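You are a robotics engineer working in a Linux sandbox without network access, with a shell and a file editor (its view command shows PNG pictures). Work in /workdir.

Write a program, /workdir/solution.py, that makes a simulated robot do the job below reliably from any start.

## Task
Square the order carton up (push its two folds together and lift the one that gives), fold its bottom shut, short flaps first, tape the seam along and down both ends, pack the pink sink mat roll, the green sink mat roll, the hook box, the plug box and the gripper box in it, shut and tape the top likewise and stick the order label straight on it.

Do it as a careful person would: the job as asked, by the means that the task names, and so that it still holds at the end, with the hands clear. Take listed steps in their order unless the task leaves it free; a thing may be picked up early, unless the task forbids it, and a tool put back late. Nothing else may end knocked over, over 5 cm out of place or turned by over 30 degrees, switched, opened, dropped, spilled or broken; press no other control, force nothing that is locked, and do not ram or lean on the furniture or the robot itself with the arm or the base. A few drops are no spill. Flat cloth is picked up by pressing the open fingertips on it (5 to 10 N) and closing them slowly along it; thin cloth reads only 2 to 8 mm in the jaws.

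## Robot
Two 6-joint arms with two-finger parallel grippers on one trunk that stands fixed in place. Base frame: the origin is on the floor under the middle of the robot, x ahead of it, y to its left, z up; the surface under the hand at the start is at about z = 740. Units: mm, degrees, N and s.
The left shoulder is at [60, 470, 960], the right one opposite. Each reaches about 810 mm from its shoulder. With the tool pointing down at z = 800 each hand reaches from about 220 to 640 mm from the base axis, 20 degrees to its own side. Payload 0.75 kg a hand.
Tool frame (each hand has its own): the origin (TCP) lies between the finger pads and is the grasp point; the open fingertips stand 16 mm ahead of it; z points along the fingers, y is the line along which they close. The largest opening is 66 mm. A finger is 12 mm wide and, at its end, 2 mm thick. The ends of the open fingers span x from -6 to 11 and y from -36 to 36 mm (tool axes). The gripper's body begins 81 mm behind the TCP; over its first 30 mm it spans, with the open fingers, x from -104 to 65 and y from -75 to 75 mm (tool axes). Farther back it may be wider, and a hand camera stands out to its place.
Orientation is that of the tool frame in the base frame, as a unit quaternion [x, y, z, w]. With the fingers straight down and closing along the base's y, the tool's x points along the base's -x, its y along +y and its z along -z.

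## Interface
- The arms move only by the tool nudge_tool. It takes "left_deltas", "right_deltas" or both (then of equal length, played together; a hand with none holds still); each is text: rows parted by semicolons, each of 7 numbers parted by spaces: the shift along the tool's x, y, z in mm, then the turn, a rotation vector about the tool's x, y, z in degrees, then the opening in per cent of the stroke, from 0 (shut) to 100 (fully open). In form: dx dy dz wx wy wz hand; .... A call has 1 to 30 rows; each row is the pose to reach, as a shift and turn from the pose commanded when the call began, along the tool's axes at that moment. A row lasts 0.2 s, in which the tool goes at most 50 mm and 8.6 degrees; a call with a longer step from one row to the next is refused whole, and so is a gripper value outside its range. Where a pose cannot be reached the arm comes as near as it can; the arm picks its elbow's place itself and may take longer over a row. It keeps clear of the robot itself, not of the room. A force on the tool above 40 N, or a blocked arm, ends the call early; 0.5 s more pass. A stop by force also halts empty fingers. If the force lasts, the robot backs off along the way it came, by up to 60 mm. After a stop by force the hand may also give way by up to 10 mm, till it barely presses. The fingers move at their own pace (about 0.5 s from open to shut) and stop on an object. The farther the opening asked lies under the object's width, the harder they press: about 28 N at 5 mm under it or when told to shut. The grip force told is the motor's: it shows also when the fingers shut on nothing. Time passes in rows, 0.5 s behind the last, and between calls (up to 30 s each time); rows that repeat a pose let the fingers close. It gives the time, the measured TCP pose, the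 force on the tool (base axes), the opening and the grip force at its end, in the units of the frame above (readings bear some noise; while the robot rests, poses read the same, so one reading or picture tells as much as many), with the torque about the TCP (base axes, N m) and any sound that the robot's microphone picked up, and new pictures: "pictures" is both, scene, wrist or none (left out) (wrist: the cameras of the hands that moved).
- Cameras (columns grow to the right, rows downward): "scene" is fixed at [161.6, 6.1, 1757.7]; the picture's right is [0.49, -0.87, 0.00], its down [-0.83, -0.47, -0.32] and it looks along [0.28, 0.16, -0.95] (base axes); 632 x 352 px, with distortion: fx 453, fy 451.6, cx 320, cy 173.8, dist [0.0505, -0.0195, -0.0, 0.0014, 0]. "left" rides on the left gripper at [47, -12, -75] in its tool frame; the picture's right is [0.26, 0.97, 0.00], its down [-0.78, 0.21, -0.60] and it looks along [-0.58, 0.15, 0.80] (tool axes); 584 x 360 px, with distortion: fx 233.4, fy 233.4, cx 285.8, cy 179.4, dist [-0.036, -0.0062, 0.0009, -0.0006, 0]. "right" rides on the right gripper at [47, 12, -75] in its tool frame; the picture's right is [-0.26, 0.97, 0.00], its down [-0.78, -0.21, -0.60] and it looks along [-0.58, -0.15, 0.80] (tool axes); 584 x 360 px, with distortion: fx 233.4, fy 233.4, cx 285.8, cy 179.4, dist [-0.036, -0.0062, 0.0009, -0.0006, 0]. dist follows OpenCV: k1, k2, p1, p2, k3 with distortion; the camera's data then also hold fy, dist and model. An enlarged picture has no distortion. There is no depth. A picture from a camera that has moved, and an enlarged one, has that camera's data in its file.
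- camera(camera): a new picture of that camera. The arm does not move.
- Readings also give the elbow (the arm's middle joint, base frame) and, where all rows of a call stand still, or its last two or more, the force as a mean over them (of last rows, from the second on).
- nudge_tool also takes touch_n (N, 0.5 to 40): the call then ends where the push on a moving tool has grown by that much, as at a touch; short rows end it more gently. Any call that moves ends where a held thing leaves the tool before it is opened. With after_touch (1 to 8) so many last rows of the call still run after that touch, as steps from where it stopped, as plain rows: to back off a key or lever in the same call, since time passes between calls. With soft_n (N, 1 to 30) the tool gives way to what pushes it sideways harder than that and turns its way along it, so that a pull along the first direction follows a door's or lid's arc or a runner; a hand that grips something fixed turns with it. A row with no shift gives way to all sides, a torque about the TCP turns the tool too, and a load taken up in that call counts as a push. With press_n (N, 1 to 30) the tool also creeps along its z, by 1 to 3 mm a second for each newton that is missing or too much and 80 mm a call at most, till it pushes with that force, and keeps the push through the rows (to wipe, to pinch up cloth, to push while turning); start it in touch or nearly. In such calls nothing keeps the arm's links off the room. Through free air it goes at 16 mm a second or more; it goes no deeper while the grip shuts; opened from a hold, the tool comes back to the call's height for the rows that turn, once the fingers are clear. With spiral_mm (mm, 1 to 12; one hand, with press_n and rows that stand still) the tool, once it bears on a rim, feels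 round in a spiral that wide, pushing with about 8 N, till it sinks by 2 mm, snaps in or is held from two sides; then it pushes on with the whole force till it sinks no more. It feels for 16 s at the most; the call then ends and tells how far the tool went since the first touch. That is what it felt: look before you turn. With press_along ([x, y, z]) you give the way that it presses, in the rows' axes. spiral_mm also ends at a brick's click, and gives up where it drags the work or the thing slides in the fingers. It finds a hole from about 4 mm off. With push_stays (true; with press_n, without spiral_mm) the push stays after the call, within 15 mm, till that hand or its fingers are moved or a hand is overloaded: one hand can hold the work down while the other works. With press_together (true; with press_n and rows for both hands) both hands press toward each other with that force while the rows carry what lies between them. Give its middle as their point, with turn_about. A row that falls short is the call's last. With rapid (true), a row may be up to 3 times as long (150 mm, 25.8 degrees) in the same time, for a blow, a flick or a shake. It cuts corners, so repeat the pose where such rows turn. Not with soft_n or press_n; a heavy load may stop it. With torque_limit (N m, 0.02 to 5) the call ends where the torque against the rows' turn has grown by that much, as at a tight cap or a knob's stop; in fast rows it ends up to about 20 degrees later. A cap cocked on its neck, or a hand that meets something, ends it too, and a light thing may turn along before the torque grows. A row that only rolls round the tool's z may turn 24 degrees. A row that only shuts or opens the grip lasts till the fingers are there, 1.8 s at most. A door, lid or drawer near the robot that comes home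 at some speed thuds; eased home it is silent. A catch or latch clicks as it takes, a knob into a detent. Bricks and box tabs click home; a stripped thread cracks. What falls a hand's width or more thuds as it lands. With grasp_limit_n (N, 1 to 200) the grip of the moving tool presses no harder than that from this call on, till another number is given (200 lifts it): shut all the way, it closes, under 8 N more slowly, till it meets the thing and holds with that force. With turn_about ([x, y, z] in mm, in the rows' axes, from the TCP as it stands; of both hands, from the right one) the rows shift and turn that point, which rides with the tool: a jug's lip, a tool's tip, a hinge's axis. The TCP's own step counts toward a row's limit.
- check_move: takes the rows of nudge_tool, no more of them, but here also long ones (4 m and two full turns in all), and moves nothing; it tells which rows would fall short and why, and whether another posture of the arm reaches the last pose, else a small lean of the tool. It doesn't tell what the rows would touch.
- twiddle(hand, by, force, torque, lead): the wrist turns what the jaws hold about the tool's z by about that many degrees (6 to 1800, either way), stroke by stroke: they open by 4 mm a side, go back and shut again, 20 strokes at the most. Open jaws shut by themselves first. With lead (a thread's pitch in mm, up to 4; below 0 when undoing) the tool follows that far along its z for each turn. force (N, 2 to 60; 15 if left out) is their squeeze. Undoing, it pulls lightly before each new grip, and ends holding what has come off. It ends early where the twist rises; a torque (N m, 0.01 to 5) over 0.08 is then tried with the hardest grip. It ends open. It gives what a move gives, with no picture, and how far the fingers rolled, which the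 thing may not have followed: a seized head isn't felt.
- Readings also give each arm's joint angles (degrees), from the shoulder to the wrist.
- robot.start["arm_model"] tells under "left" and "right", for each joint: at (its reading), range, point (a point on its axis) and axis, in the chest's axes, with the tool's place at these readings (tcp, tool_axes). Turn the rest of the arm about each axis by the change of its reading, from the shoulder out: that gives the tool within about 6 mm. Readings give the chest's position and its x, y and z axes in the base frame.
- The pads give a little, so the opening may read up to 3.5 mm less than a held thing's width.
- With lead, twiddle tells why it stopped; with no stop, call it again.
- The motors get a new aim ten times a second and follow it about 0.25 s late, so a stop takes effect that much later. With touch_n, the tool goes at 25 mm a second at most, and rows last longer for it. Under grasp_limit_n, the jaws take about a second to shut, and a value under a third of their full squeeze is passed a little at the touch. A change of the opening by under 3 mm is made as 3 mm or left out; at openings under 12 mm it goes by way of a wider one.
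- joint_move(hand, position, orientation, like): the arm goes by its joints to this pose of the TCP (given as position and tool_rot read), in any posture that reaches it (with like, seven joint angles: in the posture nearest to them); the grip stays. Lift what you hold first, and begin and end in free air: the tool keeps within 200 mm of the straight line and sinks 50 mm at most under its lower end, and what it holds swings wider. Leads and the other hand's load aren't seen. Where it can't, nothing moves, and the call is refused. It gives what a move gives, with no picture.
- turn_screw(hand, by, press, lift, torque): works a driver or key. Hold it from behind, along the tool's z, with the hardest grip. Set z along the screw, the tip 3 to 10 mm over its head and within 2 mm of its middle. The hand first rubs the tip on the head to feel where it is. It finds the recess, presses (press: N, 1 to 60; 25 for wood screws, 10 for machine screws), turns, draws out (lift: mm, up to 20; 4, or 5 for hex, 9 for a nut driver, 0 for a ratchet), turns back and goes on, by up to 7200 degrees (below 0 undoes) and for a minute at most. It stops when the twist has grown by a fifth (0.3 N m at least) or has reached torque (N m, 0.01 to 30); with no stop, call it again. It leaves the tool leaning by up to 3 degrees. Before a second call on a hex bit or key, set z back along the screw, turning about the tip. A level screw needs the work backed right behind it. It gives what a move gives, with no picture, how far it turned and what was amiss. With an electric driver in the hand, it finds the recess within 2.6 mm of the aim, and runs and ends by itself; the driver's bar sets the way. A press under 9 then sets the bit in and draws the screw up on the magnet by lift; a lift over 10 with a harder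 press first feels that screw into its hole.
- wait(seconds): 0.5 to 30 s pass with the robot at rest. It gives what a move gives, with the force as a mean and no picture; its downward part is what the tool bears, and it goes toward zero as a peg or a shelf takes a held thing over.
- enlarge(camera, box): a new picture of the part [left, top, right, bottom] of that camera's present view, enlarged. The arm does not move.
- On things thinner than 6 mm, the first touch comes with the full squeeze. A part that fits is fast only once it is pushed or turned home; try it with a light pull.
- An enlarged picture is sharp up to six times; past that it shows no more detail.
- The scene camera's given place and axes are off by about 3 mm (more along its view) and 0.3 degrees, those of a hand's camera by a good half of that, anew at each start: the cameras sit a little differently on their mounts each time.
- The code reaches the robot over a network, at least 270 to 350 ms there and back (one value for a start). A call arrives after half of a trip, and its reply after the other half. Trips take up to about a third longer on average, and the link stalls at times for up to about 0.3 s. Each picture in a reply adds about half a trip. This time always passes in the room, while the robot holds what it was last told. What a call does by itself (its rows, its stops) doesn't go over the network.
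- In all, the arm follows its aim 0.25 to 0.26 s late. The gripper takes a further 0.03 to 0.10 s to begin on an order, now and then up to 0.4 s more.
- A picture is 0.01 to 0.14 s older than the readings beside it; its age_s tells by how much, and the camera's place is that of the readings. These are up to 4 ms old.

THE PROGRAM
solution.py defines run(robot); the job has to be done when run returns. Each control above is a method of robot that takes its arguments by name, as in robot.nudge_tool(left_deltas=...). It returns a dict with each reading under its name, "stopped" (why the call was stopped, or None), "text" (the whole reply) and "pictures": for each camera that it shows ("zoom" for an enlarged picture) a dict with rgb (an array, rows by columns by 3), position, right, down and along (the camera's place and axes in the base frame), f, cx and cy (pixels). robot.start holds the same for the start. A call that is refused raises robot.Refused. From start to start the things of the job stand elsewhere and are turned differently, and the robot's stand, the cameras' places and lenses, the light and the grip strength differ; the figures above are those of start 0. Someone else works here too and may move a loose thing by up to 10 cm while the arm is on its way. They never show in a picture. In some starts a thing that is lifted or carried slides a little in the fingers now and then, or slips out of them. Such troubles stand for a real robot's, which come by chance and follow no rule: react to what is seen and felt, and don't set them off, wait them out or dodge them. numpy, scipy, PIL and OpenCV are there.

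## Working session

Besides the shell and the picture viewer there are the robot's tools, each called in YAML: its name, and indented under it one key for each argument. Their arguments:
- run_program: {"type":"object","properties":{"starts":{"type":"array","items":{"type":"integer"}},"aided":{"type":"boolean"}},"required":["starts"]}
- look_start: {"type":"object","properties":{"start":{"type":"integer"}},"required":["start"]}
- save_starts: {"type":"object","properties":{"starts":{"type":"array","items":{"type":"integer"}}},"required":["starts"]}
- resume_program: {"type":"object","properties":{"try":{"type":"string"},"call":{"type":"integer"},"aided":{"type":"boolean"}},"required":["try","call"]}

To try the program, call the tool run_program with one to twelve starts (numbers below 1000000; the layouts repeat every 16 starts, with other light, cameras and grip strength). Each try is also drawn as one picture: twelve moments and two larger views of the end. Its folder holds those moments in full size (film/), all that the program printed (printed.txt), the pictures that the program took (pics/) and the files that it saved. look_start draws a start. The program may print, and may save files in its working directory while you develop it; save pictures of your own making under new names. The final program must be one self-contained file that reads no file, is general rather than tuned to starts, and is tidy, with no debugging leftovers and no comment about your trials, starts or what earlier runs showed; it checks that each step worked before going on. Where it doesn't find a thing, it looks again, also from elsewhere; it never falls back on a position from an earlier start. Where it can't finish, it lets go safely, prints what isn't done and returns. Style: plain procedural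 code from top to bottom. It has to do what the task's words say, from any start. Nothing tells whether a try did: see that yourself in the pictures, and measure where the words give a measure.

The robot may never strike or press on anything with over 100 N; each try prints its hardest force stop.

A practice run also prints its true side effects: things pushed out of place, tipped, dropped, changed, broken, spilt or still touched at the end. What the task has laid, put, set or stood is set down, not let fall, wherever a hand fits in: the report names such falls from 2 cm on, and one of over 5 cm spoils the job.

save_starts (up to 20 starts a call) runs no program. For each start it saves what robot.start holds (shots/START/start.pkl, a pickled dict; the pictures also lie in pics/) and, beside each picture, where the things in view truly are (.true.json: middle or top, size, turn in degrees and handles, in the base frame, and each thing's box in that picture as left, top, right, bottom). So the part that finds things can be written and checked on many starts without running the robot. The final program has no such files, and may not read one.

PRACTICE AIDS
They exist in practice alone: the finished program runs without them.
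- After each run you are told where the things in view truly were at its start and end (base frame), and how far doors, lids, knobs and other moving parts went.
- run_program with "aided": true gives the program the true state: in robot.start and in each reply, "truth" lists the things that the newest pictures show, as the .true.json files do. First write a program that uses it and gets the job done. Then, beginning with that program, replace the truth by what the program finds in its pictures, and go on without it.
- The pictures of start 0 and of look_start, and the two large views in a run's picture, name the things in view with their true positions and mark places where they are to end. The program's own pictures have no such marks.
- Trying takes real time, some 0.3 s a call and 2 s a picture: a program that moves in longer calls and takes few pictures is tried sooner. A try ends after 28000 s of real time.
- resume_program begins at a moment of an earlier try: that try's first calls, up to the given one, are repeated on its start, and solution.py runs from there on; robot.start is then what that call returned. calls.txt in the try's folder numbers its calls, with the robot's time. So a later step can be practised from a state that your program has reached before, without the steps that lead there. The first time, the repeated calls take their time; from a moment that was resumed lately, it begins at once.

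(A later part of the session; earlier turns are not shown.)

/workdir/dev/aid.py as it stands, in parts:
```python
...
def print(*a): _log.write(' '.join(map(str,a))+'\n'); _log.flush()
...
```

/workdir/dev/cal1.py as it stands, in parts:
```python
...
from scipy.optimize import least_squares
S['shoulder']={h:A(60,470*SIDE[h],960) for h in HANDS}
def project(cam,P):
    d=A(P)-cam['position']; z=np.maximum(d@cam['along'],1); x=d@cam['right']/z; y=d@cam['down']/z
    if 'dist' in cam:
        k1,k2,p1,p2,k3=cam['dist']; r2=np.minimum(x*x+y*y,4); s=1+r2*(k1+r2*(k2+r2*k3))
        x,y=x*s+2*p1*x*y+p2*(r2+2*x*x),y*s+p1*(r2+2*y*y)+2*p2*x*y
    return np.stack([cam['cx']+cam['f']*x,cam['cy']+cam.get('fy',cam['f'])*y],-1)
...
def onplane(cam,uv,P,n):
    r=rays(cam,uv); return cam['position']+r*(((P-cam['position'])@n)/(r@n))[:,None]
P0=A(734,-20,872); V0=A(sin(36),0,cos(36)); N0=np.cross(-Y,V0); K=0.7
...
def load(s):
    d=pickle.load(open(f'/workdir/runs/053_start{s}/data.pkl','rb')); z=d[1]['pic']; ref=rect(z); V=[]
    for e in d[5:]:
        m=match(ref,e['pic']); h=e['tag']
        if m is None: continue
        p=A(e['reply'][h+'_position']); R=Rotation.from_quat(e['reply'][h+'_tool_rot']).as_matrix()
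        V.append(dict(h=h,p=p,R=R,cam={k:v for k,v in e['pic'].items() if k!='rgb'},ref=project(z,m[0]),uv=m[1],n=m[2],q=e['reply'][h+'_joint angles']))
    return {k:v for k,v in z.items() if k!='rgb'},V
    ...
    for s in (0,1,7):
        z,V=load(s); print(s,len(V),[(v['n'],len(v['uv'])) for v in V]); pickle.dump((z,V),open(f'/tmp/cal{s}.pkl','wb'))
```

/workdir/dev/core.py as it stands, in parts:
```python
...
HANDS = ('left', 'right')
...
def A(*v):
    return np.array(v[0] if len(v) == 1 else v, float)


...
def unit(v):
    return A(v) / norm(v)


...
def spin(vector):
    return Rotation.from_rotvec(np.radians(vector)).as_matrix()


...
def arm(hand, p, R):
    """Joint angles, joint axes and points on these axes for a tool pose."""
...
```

```bash
cd /workdir; cat > dev/cal2.py <<'E'
__name__='x'; exec(open('/workdir/dev/cal1.py').read())
np.set_printoptions(precision=2,suppress=True,linewidth=200)
def moved(cam,d,about):
    R=spin(d[3:]); return {**cam,'position':about+d[:3]+R@(cam['position']-about),**{k:R@cam[k] for k in('right','down','along')}}
def prep(v):
    q,ax,pt=arm(v['h'],v['p'],v['R']); v['qq']=q
    v['J']=np.vstack([np.radians(np.cross(ax,v['p']-pt)).T,ax.T])
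    v['lev']=A([[np.cross(m-o,Z)@a for m in (pt[2],pt[3],v['p'])] for a,o in zip(ax,pt)])/1000
    tq=A([0,1.2*v['lev'][1,0]+.8*v['lev'][1,1]+.6*v['lev'][1,2],.8*v['lev'][2,1]+.6*v['lev'][2,2],.6*v['lev'][3,2],.6*v['lev'][4,2],np.cross(v['R']@A(-.03,0,0),Z)@ax[5]])*9.8
    v['tq']=tq
def fit(z,V,feat,prior,verbose=True):
    n=len(prior)
    def cams(x):
        out=[]
        for v in V:
            o=9+(n+6)*HANDS.index(v['h']); m=x[o:o+6]; c=moved(v['cam'],np.r_[v['R']@m[:3],v['R']@m[3:]],v['cam']['position'])
            out.append(moved(c,feat(v)@x[o+6:o+6+n],v['p']))
        return out
    def pts(x,v): return onplane(moved(z,x[3:9],z['position']),v['ref'],P0+x[0]*N0,spin(x[1]*Y+x[2]*V0)@N0)
    sig=np.r_[30,10,10,[3]*3,[.3]*3,np.tile(np.r_[[1.5]*3,[.17]*3,prior],2)]
    def res(x): return np.concatenate([(project(c,pts(x,v))-v['uv'])[::3].ravel()/1.0 for c,v in zip(cams(x),V)]+[x/sig])
    r=least_squares(res,np.zeros(len(sig)),x_scale=sig); x=r.x
    e=r.fun[:-len(sig)]
    D=[]
    for c,v in zip(cams(x),V):
        P=pts(x,v); f=least_squares(lambda d:(project(moved(c,d,v['p']),P)-v['uv']).ravel(),np.zeros(6)); D.append(np.r_[f.x,np.sqrt((f.fun**2).mean())])
    D=A(D); print('  rms px %.2f'%np.sqrt((e**2).mean()),'free pose rms',np.sqrt((D**2).mean(0)))
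    if verbose:
        print('   plane',x[:3],'scene',x[3:9])
        for i,h in enumerate(HANDS): o=9+(n+6)*i; print('  ',h,'mount',x[o:o+6],'model',x[o+6:o+6+n])
    return x,D
if len(sys.argv)>1:
  for s in (0,1,7):
    z,V=pickle.load(open(f'/tmp/cal{s}.pkl','rb')); [prep(v) for v in V]; print('start',s)
    fit(z,V,lambda v:v['J'],[3]*6)
    fit(z,V,lambda v:np.hstack([v['J'],(v['J']*v['tq'])[:,1:]]),[3]*6+[2]*5)
    fit(z,V,lambda v:np.hstack([v['J'],(v['J']*v['tq'])[:,1:],(v['J']*np.tanh(v['tq']/.05))[:,3:]]),[3]*6+[2]*5+[1]*3)
E
time python3 dev/cal2.py 1
```

```text
start 0
  rms px 2.45 free pose rms [3.47 2.83 4.57 0.32 0.8  0.66 0.09]
   plane [34.58 -5.82 -1.25] scene [ 4.73 -2.8  -7.72  0.22  0.64  1.21]
   left mount [-1.43  0.55  0.31 -0.12  0.25 -0.03] model [ 0.18  0.04  0.24  2.01  2.45 -2.98]
   right mount [-3.78 -2.15 10.78 -0.06  0.08 -0.08] model [ 1.13 -0.76  0.89 -2.38  0.8  -3.31]
  rms px 1.96 free pose rms [6.97 7.31 5.76 0.41 1.05 1.07 0.11]
   plane [23.25 -6.37 -0.83] scene [ 6.62  3.16 -9.01  0.21  0.44  1.29]
   left mount [-0.78  0.44  1.05 -0.31  0.37 -0.01] model [ 0.94  0.59 -0.45  2.01  2.37 -2.7   0.01 -0.09 -0.42 -0.2  -0.31]
   right mount [ 1.42  2.19 28.28  0.41 -0.24 -0.37] model [ 1.2  -2.01  2.08 -2.55 -0.55 -2.97  0.02  0.08  0.07 -2.24 -1.43]
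  rms px 1.82 free pose rms [7.62 7.75 4.63 0.55 0.97 1.05 0.1 ]
   plane [21.66 -5.79 -1.03] scene [ 9.18 -1.31 -9.56  0.45  0.9   0.94]
   left mount [-0.69  0.36  1.19 -0.28  0.43 -0.04] model [ 0.57  1.16 -0.55  2.    2.29 -2.73  0.01 -0.1  -0.54 -0.32 -0.98 -0.03  0.    0.13]
   right mount [ 4.27  1.16 27.39 -0.14 -0.39 -0.32] model [ 1.05 -2.61  0.44 -2.55 -0.54 -2.58 -0.05 -0.43 -0.72 -1.   -3.55  0.02 -0.74  0.36]
start 1
  rms px 1.59 free pose rms [2.15 2.02 2.07 0.23 0.32 0.44 0.1 ]
   plane [35.13 -5.86 -0.23] scene [ 6.2  -6.02  6.33  0.1   0.26 -0.34]
   left mount [ 0.66 -0.12 -4.85 -0.06 -0.11 -0.01] model [ 0.74  0.12 -0.3  -2.83 -0.46  0.66]
   right mount [  4.73   4.2  -10.52  -0.15  -0.04  -0.08] model [-0.61  0.54 -0.37  1.5  -0.47  2.46]
  rms px 1.27 free pose rms [3.84 4.81 3.34 0.3  0.61 0.68 0.09]
   plane [42.14 -5.67 -0.4 ] scene [ 1.95 -6.04  4.63 -0.13  0.13 -0.41]
   left mount [ 0.48  0.25 -4.17  0.09 -0.3  -0.01] model [ 0.31 -0.21 -0.02 -2.82 -0.36  0.47  0.    0.04  0.17  0.07  0.11]
   right mount [  1.1    0.97 -21.04  -0.41   0.12  -0.11] model [-0.67  1.81 -1.49  1.62  0.54  2.35  0.01 -0.05  0.09  1.66  0.85]
  rms px 1.17 free pose rms [4.04 4.85 2.61 0.38 0.52 0.65 0.08]
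   plane [43.22 -6.16 -0.18] scene [-1.47 -1.09  5.09 -0.39 -0.28 -0.09]
   left mount [ 0.41  0.24 -4.41  0.08 -0.35 -0.02] model [ 0.63 -0.68  0.07 -2.81 -0.3   0.51 -0.    0.05  0.29  0.16  0.75  0.01  0.01 -0.12]
   right mount [ -0.62   1.67 -19.63   0.     0.14  -0.12] model [-0.52  2.16 -0.38  1.62  0.54  1.95  0.07  0.3   0.6   0.79  2.41  0.05  0.53 -0.24]
start 7
  rms px 2.09 free pose rms [3.16 2.99 4.45 0.34 0.57 0.64 0.1 ]
   plane [22.34 -6.14 -0.02] scene [-7.77  1.72  7.5  -0.05  0.2   0.34]
   left mount [-0.46  0.4   0.16 -0.11 -0.15 -0.01] model [ 0.41 -0.21 -0.01 -0.73  0.46 -1.24]
   right mount [  4.55   5.53 -12.14   0.02  -0.23  -0.24] model [-0.25  0.34 -0.6   1.82 -0.78 -2.12]
  rms px 1.68 free pose rms [4.09 6.55 4.88 0.43 0.78 0.89 0.11]
   plane [31.34 -5.57 -0.14] scene [-8.67 -1.63  8.11 -0.27  0.39  0.4 ]
   left mount [-0.29  0.91 -0.35  0.14 -0.38 -0.02] model [-0.14 -0.48  0.46 -0.73  0.58 -1.55  0.    0.07  0.37  0.2   0.34]
   right mount [  0.08  -0.41 -25.5   -0.48  -0.04  -0.22] model [-0.31  2.11 -2.63  2.    0.57 -2.44  0.03 -0.18 -0.03  2.2   0.61]
  rms px 1.57 free pose rms [4.63 6.8  4.16 0.53 0.73 0.88 0.11]
   plane [33.76 -6.2   0.04] scene [-11.96   3.97   7.33  -0.62  -0.03   0.69]
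   left mount [-0.39  0.98 -0.81  0.12 -0.43 -0.02] model [ 0.18 -1.15  0.62 -0.71  0.66 -1.51 -0.01  0.08  0.55  0.35  0.89 -0.01 -0.01 -0.1 ]
   right mount [ -2.25   0.32 -24.46   0.01   0.07  -0.23] model [-0.13  2.41 -1.22  2.    0.59 -2.95  0.08  0.25  0.65  1.17  2.54  0.01  0.64 -0.3 ]
real	0m18.114s
user	0m25.216s
sys	0m0.072s
```

```bash
cd /workdir; cat > dev/cal3.py <<'E'
import sys; sys.argv=sys.argv[:1]; exec(open('/workdir/dev/cal2.py').read())
def base(v):
    J=np.eye(6); d=v['p']-S['shoulder'][v['h']]; J[:3,3:]=np.radians(np.cross(np.eye(3),d)).T; return J
def links(v):
    q,ax,pt=arm(v['h'],v['p'],v['R']); return np.vstack([A([unit(pt[2]-pt[1]),ax[3],ax[5]]).T,np.zeros((3,3))])
for s in (0,1,7):
    z,V=pickle.load(open(f'/tmp/cal{s}.pkl','rb')); [prep(v) for v in V]; print('start',s)
    for h in HANDS:
        W=[v for v in V if v['h']==h]; x,D=fit(z,W,lambda v:v['J'],[3]*6,False); o=9+12*HANDS.index(h); print(h,x[:9],x[o:o+12])
    fit(z,V,lambda v:np.hstack([v['J'],base(v)]),[3]*6+[10]*3+[1]*3)
    x,D=fit(z,V,lambda v:np.hstack([v['J'],base(v),(v['J']*v['tq'])[:,1:]]),[3]*6+[10]*3+[1]*3+[1]*5)
    if s==0:
        for v,d in zip(V,D): print(v['h'][0],np.round(v['qq']),d[:6],v['cam']['age_s'])
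E
time python3 dev/cal3.py
```

```text
start 0
  rms px 0.22 free pose rms [0.91 0.64 1.26 0.09 0.2  0.08 0.1 ]
left [42.07 -6.43 -2.15 -6.07  3.78  2.58 -0.17  0.19  0.54] [-0.41  1.14 -0.01 -0.13  0.16 -0.02 -0.22 -0.75  0.14  2.03  2.53 -2.81]
  rms px 3.40 free pose rms [6.8  3.79 3.69 0.4  0.93 1.01 0.09]
right [ 31.46  -5.55  -0.85  16.61  -3.55 -19.09  -0.14   1.02   1.5 ] [-5.41 -2.09 12.07  0.08  0.15 -0.1   0.94 -0.3   0.86 -2.38  0.8  -3.41]
  rms px 2.42 free pose rms [6.26 3.82 5.93 0.37 1.08 0.83 0.14]
   plane [39.86 -7.57 -2.64] scene [ 0.84  0.32 -1.18 -0.37 -0.41 -0.12]
   left mount [-0.73  1.83  1.14 -0.03  0.   -0.03] model [ -0.29  -1.04   0.18   2.05   2.61  -2.84  10.36 -13.11   4.08   0.47  -0.73  -0.03]
   right mount [-5.32  0.34 10.49  0.3   0.27 -0.39] model [ -1.11   0.46   0.68  -2.42   0.78  -2.95 -15.8    9.33   6.93  -0.31  -2.78  -0.12]
  rms px 1.93 free pose rms [6.16 7.05 5.85 0.36 0.91 1.07 0.12]
   plane [26.37 -7.11 -0.63] scene [-0.45  1.11 -1.1   0.1  -0.25  1.53]
   left mount [ 0.61  1.47 -0.49 -0.15  0.07 -0.02] model [ 0.96 -0.68 -0.18  2.02  2.6  -2.74  2.56 -3.5   1.25  0.88  0.11  0.11  0.02 -0.02  0.03  0.11  0.25]
   right mount [ 0.67  2.7  31.89  0.45 -0.14 -0.54] model [ 1.53 -0.97  1.78 -2.54 -0.75 -2.7   5.02 -8.84  9.57  0.66 -1.55  0.17  0.01 -0.01 -0.44 -2.43 -1.64]
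l [-32.  -2.  99.  -9.  63.  16.] [-3.6  -2.95  0.13  0.16 -0.14  0.45] 0.02
l [-18.  -3. 105. -15.  55.  41.] [-2.29 -0.38  0.01  0.03 -0.1   0.21] 0.032
l [  2.  -7. 117. -36.  50.  84.] [-3.66 -0.51 -0.97 -0.   -0.23  0.24] 0.038
l [  0.  -9. 125. -67.  65.  57.] [-3.61 -1.16 -0.75  0.03 -0.25  0.3 ] 0.026
l [  8.  24. 101. -77.  92.  33.] [-1.28 -0.47  1.    0.15 -0.01  0.16] 0.029
l [ -7.  24. 101. -92.  74.  16.] [-0.59 -0.9   0.47  0.17  0.04  0.17] 0.017
l [-25.  -6. 114. -95.  33. -23.] [0.15 0.25 1.85 0.06 0.25 0.01] 0.027
l [-41.  35.  63. -38.  56. -33.] [ 0.05 -0.18 -1.21 -0.04 -0.15  0.04] 0.043
l [-44.  41.  46. -17.  75. -25.] [ 0.04 -0.59  0.2   0.04  0.05  0.12] 0.032
l [-29.  36.  46. -24.  84.   0.] [ 0.24 -0.3   0.77  0.09  0.1   0.07] 0.037
l [-27.  19.  55.  -3.  90.  38.] [-1.31 -0.46  0.91  0.04 -0.02  0.09] 0.029
l [-35.  25.  43.   8. 103.  33.] [-0.23 -0.41  1.42  0.06  0.12  0.05] 0.024
l [-60.  26.  46.  23.  92.   8.] [ 1.57  0.25  2.91  0.01  0.34 -0.05] 0.046
l [-55.  44.  55.  48.  58.  33.] [-0.68 -0.74 -0.31  0.1  -0.09  0.09] 0.025
l [-55.  25.  91.  67.  52.   7.] [-0.54 -0.05 -0.68  0.09 -0.22  0.05] 0.038
l [-39.   6.  96.  36.  47.  19.] [-1.61  0.28  0.32  0.06 -0.11  0.16] 0.023
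l [-43.  -6. 110.  55.  36.  29.] [-2.14  0.17  0.77  0.11 -0.14  0.19] 0.029
l [-56. -22. 110.  28.  74.  10.] [-3.84 -0.45  1.25  0.12 -0.02  0.21] 0.044
l [-54. -12. 106.   8.  54. -20.] [-3.27 -1.07  0.22  0.02 -0.08  0.21] 0.04
l [-54.   3.  86.  -6.  43. -58.] [ 1.09  0.88  3.85  0.01  0.47 -0.02] 0.029
l [-61.   9. 102.  14.  18. -78.] [-1.23 -0.48 -2.31  0.   -0.25 -0.05] 0.044
l [-60.  23.  63.  -1.  40. -85.] [ 0.95  4.42  2.62 -0.26  0.3  -0.46] 0.026
l [-44.  28.  83.   7.  22. -39.] [-0.39 -0.39 -0.48 -0.05 -0.14 -0.02] 0.019
l [-63.  25.  75.  27.  71. -37.] [-0.66 -0.32 -1.49  0.02 -0.19  0.12] 0.038
r [  8. -18. 102.  28.  82.  -8.] [ 9.19 -5.31 12.64 -0.15  1.71  1.11] 0.037
r [  7.  10.  86.  42.  77. -12.] [13.25 -9.6   6.57  0.15  2.06  2.08] 0.049
r [  2.  22.  84.  62.  79. -30.] [ 13.18 -15.71  -2.3    1.08   1.66   3.48] 0.051
r [  1.  -2. 100.  28.  76. -41.] [13.07 -4.06 12.23  0.1   2.49  1.37] 0.047
r [  4. -12.  82.  10.  87. -42.] [ 3.06  3.21 16.22 -0.24  1.76 -0.05] 0.023
r [  8.  22.  48.  21. 105. -21.] [14.6  -0.85 12.69 -0.67  2.54  0.74] 0.035
r [ 47.  21.  56. -30.  98. -40.] [ 0.61 21.88 11.68 -1.11  1.57 -2.19] 0.044
r [ 55.   5.  97. -34.  65.  19.] [-4.1  13.78  7.53 -0.69  0.52 -1.63] 0.033
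r [40.  8. 96.  4. 35. 37.] [2.1  1.45 5.36 0.16 0.58 0.47] 0.032
r [47. 18. 81. -0. 50. 58.] [ 4.16  3.22  6.72 -0.15  0.62  0.25] 0.031
r [56. 16. 84. -2. 39. 69.] [ 3.26 -2.29  3.37  0.32  0.28  0.59] 0.036
r [47. 40. 54.  7. 46. 74.] [ 3.41 -1.55  1.43  0.16  0.44  0.63] 0.025
r [53. 21. 50. -1. 89. 42.] [ 7.31  5.97 12.77 -0.73  1.44 -0.39] 0.028
r [ 75.  36.  59. -38.  92.  36.] [-9.46 17.14  2.89 -0.99 -0.11 -2.33] 0.05
r [ 62.   0. 113. -76.  60. -24.] [-13.13   9.29  -0.04  -0.05  -1.22  -3.35] 0.049
r [ 41. -25. 123. -16.  43. -14.] [-1.71  2.01  8.78  0.06  0.9  -0.23] 0.026
r [ 28. -23. 121.  -3.  54. -25.] [ 3.81  4.01 12.7  -0.23  1.29 -0.14] 0.028
r [ 27.   0. 101.  35.  44.   7.] [ 4.86 -5.02  4.22  0.16  1.06  1.25] 0.037
r [ 35. -14. 115.  61.  41.  16.] [  4.65 -11.94  -2.44   0.55   0.76   2.33] 0.052
r [45.  1. 92. 37. 23. 68.] [ 3.05 -7.73 -2.65  0.29  0.42  0.71] 0.028
r [ 74.  11.  78. -40.  51. 139.] [-5.68  0.51  2.36  0.05 -0.02 -0.72] 0.048
r [-23.  -5.  98.  62.  97.  -9.] [ 19.3  -22.19   0.25  -0.23  -0.93  -0.48] 0.046
r [ 32.  22. 102.  98.  23. -39.] [ 6.48 -8.54 -5.95  0.65 -0.53  0.32] 0.036
r [  27.    0.   92.  -12.   35. -118.] [-2.79  6.26  6.8  -0.27  0.61 -0.73] 0.021
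start 1
  rms px 0.13 free pose rms [0.4  0.77 0.66 0.07 0.09 0.11 0.08]
left [32.59 -6.01  0.39  2.11 -3.36 -0.81 -0.05 -0.14 -0.05] [ 0.2  -0.16 -3.88 -0.07 -0.14  0.01  0.99  0.25 -0.29 -2.83 -0.46  0.61]
  rms px 2.20 free pose rms [3.71 2.92 1.88 0.29 0.39 0.66 0.12]
right [38.31 -5.79 -0.24 -2.43 -0.93 14.17  0.16  0.28  0.01] [  5.52   5.14 -11.57  -0.12  -0.02  -0.1    0.03   0.58  -0.39   1.51  -0.51   2.58]
  rms px 1.59 free pose rms [2.57 1.88 1.23 0.19 0.29 0.46 0.08]
   plane [32.83 -5.91  0.22] scene [ 0.12 -0.69  1.75  0.12  0.09  0.02]
   left mount [ 0.27 -0.56 -4.76 -0.13 -0.03  0.02] model [ 0.72  0.38 -0.3  -2.84 -0.52  0.63 -2.47  8.63 -5.95 -0.28 -0.11  0.08]
   right mount [  5.06   4.54 -11.02  -0.18  -0.05  -0.06] model [  0.17   0.45  -0.34   1.51  -0.47   2.54   4.36  -0.97 -15.27   0.25  -0.53   0.02]
  rms px 1.25 free pose rms [3.66 5.07 2.31 0.31 0.44 0.71 0.08]
   plane [40.55 -5.58  0.81] scene [ 0.71 -0.63  0.96  0.02  0.22  0.64]
   left mount [-0.33 -0.23 -2.93 -0.06 -0.15  0.01] model [  1.45   0.37  -0.32  -2.8   -0.47   0.56 -12.31   2.88   3.59  -0.2    0.04   0.16  -0.    -0.01  -0.06  -0.07  -0.27]
   right mount [  1.08   1.53 -22.66  -0.35   0.17  -0.07] model [  0.44   1.81  -1.27   1.62   0.6    2.31   8.37   4.24 -16.55   0.58  -0.68   0.05   0.01  -0.01   0.1    1.66   0.83]
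start 7
  rms px 0.15 free pose rms [0.59 0.87 1.08 0.07 0.12 0.11 0.12]
left [21.15 -5.77 -0.19 -1.43 -0.85 -1.51  0.13  0.55  0.07] [-0.95  0.21  0.65 -0.07 -0.14 -0.01  0.21  0.39  0.08 -0.74  0.4  -1.4 ]
  rms px 2.86 free pose rms [3.6  2.83 5.42 0.42 0.71 0.82 0.09]
right [18.9  -6.67 -0.99 -6.1  -0.11 17.38  0.3  -0.41 -1.05] [  6.68   4.33 -13.19  -0.16  -0.37  -0.23  -1.36  -0.47  -0.47   1.83  -0.77  -2.15]
  rms px 2.06 free pose rms [3.25 2.5  2.06 0.32 0.32 0.64 0.13]
   plane [ 6.25 -8.51 -0.88] scene [-3.99 -0.42  2.1   0.17 -1.67 -0.94]
   left mount [-0.7  -0.15 -0.07 -0.13 -0.06  0.01] model [-0.61  0.44  0.04 -0.75  0.35 -1.39 31.72  0.36 -2.19  0.13 -2.4  -0.07]
   right mount [  5.93   3.98 -12.38  -0.21  -0.38  -0.07] model [ -1.4   -0.76  -0.36   1.84  -0.74  -2.29  13.19   4.31 -21.52  -0.41  -2.38  -0.16]
  rms px 1.64 free pose rms [4.71 6.81 3.99 0.36 0.66 0.95 0.13]
   plane [16.68 -7.58  0.77] scene [-2.81 -0.39  1.98 -0.06 -0.9   0.88]
   left mount [-1.29  0.56  1.23  0.01 -0.2  -0.01] model [ 1.23  0.11  0.19 -0.72  0.44 -1.43  8.73 -6.63  8.65  0.26 -1.48  0.14 -0.01  0.    0.08  0.03 -0.15]
   right mount [ -0.21   0.46 -28.98  -0.41   0.01  -0.02] model [ -0.13   1.47  -2.07   2.01   0.77  -2.64  24.1   10.93 -31.48   0.15  -2.93  -0.01   0.01  -0.07   0.22   2.34   0.8 ]
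real	0m28.536s
user	0m38.735s
sys	0m0.113s
```

```bash
cd /workdir && ls && ls dev && cat dev/core.py
```

```text
b.sh
c.sh
dev
dry.sh
last.sh
mont.py
pics
runs
shots
solution.py
start0
aid.py
base0.py
cal1.py
cal2.py
cal3.py
core.py
dry.py
e1.py
e10.py
e11.py
e12.py
e13.py
e14.py
e15.py
e16.py
e17.py
e18.py
e19.py
e2.py
e20.py
e21.py
e22.py
e23.py
e24.py
e25.py
e26.py
e27.py
e28.py
e29.py
e3.py
e30.py
e4.py
e5.py
e6.py
e7.py
e8.py
e9.py
f1.py
fit1.py
fit2.py
fit3.py
flap.py
gun.py
kin.py
lib.py
model.py
ortho.py
pnp.py
shut.py
import cv2
import numpy as np
from scipy.spatial.transform import Rotation

X, Y, Z = np.eye(3)
HANDS = ('left', 'right')
SIDE = {'left': 1, 'right': -1}
S = {}  # the robot, its latest reply and what each hand was told


# ---------------------------------------------------------------- geometry

def A(*v):
    return np.array(v[0] if len(v) == 1 else v, float)


def norm(v):
    return float(np.linalg.norm(v))


def unit(v):
    return A(v) / norm(v)


def sin(deg):
    return np.sin(np.radians(deg))


def cos(deg):
    return np.cos(np.radians(deg))


def spin(vector):
    return Rotation.from_rotvec(np.radians(vector)).as_matrix()


def turn(axis, deg):
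    return spin(unit(axis) * deg)


def rotvec(R):
    return np.degrees(Rotation.from_matrix(R).as_rotvec())


def frame(z, x):
    """Tool axes with the fingers along z and the camera side towards x."""
    z = unit(z)
    x = unit(A(x) - (A(x) @ z) * z)
    return np.column_stack([x, np.cross(z, x), z])


def between(a, b, t):
    return a[0] + (b[0] - a[0]) * t, a[1] @ spin(rotvec(a[1].T @ b[1]) * t)


def apart(a, b):
    """Shift and turn from pose b to pose a, in base axes."""
    return np.r_[a[0] - b[0], rotvec(a[1] @ b[1].T)]


def shifted(p, d):
    return p[0] + d[:3], spin(d[3:]) @ p[1]


def wrap(deg, period=360):
    return (deg + period / 2) % period - period / 2


def limited(v, most):
    return v * min(1, most / max(norm(v), 1e-9))


# ---------------------------------------------------------------- the arms

# Degrees of sag per metre of lever (elbow, wrist, TCP) and of friction, for each joint.
SAG = A([[0, 0, 0], [3.0, -1.0, 1.0], [0, 3.7, 0.2], [0, 0, 1.5], [0, 0, 2.0], [0, 0, 0]])
SAG_AT_REST = A(0, -0.7, 0.6, 0, 0, 0)
FRICTION = A(0.27, 0.58, 0.52, 0.28, 0.19, 0.37)
YIELD = A(1.1, 0.24, 0.33, 0.75, 1.5, 5.0)  # degrees per N m
UPPER_ARM, FOREARM, WRIST = 305.9, 300.0, 199.7


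def reach(hand, p, R):
    """How far the wrist stands from the shoulder."""
    return norm(p - WRIST * R[:, 2] - S['shoulder'][hand])


def arm(hand, p, R):
    """Joint angles, joint axes and points on these axes for a tool pose."""
    shoulder, wrist = S['shoulder'][hand], p - WRIST * R[:, 2]
    v = wrist - shoulder
    d = min(norm(v), UPPER_ARM + FOREARM - 1)
    waist = np.arctan2(v[1], v[0])
    out, side = A(np.cos(waist), np.sin(waist), 0), A(-np.sin(waist), np.cos(waist), 0)
    upper = np.arctan2(v @ out, v[2]) - np.arccos((UPPER_ARM ** 2 + d * d - FOREARM ** 2) / (2 * UPPER_ARM * d))
    elbow = shoulder + UPPER_ARM * (np.sin(upper) * out + np.cos(upper) * Z)
    fore = unit(wrist - elbow)
    F = np.column_stack([np.cross(side, fore), side, fore])
    M = F.T @ R
    roll, pitch = np.arctan2(M[1, 2], M[0, 2]), np.arccos(np.clip(M[2, 2], -1, 1))
    q = np.degrees([waist, upper, np.arctan2(fore @ out, fore[2]) - upper, roll, pitch, np.arctan2(M[2, 1], -M[2, 0])])
    axes = A(Z, side, side, fore, F @ A(-np.sin(roll), np.cos(roll), 0), R[:, 2])
    return q, axes, A(shoulder, shoulder, elbow, wrist, wrist, wrist)


def lead(hand, p, R, heading):
    """How far the command has to lie off a pose to make up for sag, friction and the loads expected."""
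    _, axes, points = arm(hand, p, R)
    levers = A([[np.cross(m - o, Z) @ a for m in (points[2], points[3], p)] for a, o in zip(axes, points)])
    dq = (SAG * levers).sum(1) / 1000 + SAG_AT_REST + FRICTION * heading
    for push, point in S['loads'][hand].values():
        dq -= YIELD * (np.cross(p + R @ point - points, push) * axes).sum(1) / 1000
    return np.r_[np.radians(dq) @ np.cross(axes, p - points), dq @ axes]


def pose(hand):
    return A(S['reply'][hand + '_position']), Rotation.from_quat(S['reply'][hand + '_tool_rot']).as_matrix()


def force(hand):
    return A(S['reply'][hand + '_force'])


def width(hand):
    return S['reply'][hand + '_gripper_width']


def at(hand, *opening):
    return (*S['aim'][hand], *opening)


def miss(hand):
    return pose(hand)[0] - S['aim'][hand][0]


def begin(robot):
    S.update(robot=robot, reply=robot.start)
    S['shoulder'] = {h: A(robot.start['chest position']) + A(robot.start['arm_model'][h]['point'][1]) for h in HANDS}
    S['aim'] = {h: pose(h) for h in HANDS}
    S['told'] = {h: pose(h) for h in HANDS}
    S['opening'] = {h: 100 for h in HANDS}
    S['loads'] = {h: {} for h in HANDS}
    for key in ('heading', 'trim', 'push'):
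        S[key] = {h: np.zeros(6) for h in HANDS}


def curve(hand, a, b):
    """The way from pose a to pose b; the wrist rolls the long way round where its stop is in the way."""
    rolls = np.unwrap([arm(hand, *between(a, b, t))[0][5] for t in np.linspace(0, 1, 9)], period=360)
    extra = wrap(rolls[-1]) - rolls[-1]
    return lambda t: (between(a, b, t)[0], between(a, b, t)[1] @ turn(Z, extra * t))


def path_rows(ways, step, deg):
    """Cut the hands' ways into rows; all hands pass their waypoints together."""
    rows = {h: [] for h in ways}
    last, opening = {h: S['aim'][h] for h in ways}, dict(S['opening'])
    for k in range(max(map(len, ways.values()))):
        goal = {h: way[min(k, len(way) - 1)] for h, way in ways.items()}
        curves = {h: curve(h, last[h], goal[h]) for h in ways}
        gaps = [10 * apart(c(0.1), c(0)) for c in curves.values()]
        count = int(max(1, *[np.ceil(max(norm(g[:3]) / step, norm(g[3:]) / deg) - 1e-6) for g in gaps]))
        for h in ways:
            opening[h] = goal[h][2] if len(goal[h]) > 2 else opening[h]
            rows[h] += [(*curves[h]((i + 1) / count), opening[h]) for i in range(count)]
        last = goal
    return rows


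def send(rows, options):
    """Send commanded poses, 30 rows a call. Tells why the arms stopped, if they did."""
    fine = {h: [] for h in rows}
    last = {h: S['told'][h] for h in rows}
    for k in range(len(next(iter(rows.values())))):
        gaps = [apart(rows[h][k], last[h]) for h in rows]
        count = int(max(1, *[np.ceil(max(norm(g[:3]) / 48, norm(g[3:]) / 8.4)) for g in gaps]))
        for h in rows:
            fine[h] += [(*between(last[h], rows[h][k], (i + 1) / count), rows[h][k][2]) for i in range(count)]
            last[h] = rows[h][k]
    for first in range(0, len(next(iter(fine.values()))), 30):
        call = dict(options)
        for h in rows:
            p0, R0 = S['told'][h]
            part = fine[h][first:first + 30]
            call[h + '_deltas'] = ';'.join(' '.join('%.3f' % v for v in (*(R0.T @ (p - p0)), *rotvec(R0.T @ R), g))
                                           for p, R, g in part)
            S['told'][h], S['opening'][h] = part[-1][:2], part[-1][2]
        S['reply'] = S['robot'].nudge_tool(**call)
        if S['reply']['stopped']:
            return S['reply']['stopped']
    return None


def move(step=30, deg=7, hold=0, give=None, fix=0, free=None, options={}, **ways):
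    """Take the hands through their waypoints (position, axes[, opening]).

    In free air (give=None) the error left at the end trims the following commands, and is
    corrected up to `fix` times. In touch, at most `give` mm of it are added as a push.
    """
    rows, told = path_rows(ways, step, deg), {h: [] for h in ways}
    for h in ways:
        if give is None:
            S['push'][h] = np.zeros(6)
        before = arm(h, *pose(h))[0]
        for p, R, g in rows[h]:
            if reach(h, p, R) > 594:
                print('REACH', h, round(reach(h, p, R)))
            q = arm(h, p, R)[0]
            S['heading'][h] = np.clip(S['heading'][h] + wrap(q - before) / 0.15, -1, 1)
            before = q
            told[h].append((*shifted((p, R), lead(h, p, R, S['heading'][h]) + S['trim'][h] + S['push'][h]), g))
        told[h] += told[h][-1:] * hold
        S['aim'][h] = rows[h][-1][:2]
    stopped = send(told, options)
    for h in ways:
        error = apart(S['aim'][h], pose(h))
        if stopped:
            print('STOP', stopped)
            S['aim'][h] = S['told'][h] = pose(h)
            S['push'][h], S['trim'][h] = np.zeros(6), np.zeros(6)
        elif give is None:
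            if norm(error[:3]) > 15:
                print('MISS', h, np.round(error), np.round(force(h)), S['reply']['text'][:200])
            S['trim'][h] = S['trim'][h] + np.r_[limited(error[:3], 8), limited(error[3:], 2)]
        else:
            if free is not None:
                error[:3] -= (error[:3] @ free) * free
            push = S['push'][h] + error
            S['push'][h] = np.r_[limited(push[:3], give), limited(push[3:], give / 8)]
    off = [h for h in ways if norm(miss(h)) > 2]
    if fix and off and not stopped:
        return move(give=give, fix=fix - 1, free=free, **{h: [at(h)] for h in off})
    return not stopped


def go(hand, *way, **how):
    return move(**{hand: way}, **how)


def grip(hand, opening, **options):
    send({hand: [(*S['told'][hand], opening)] * 2}, options)


def wait(seconds):
    S['reply'] = S['robot'].wait(seconds=seconds)


def up(w, dz):
    return (w[0] + dz * Z, *w[1:])


def back(w, d):
    return (w[0] - d * w[1][:, 2], *w[1:])


def tip(point, R, *opening):
    """The pose that has the middle between the fingertips at this point."""
    return (A(point) - 16 * R[:, 2], R, *opening)
```

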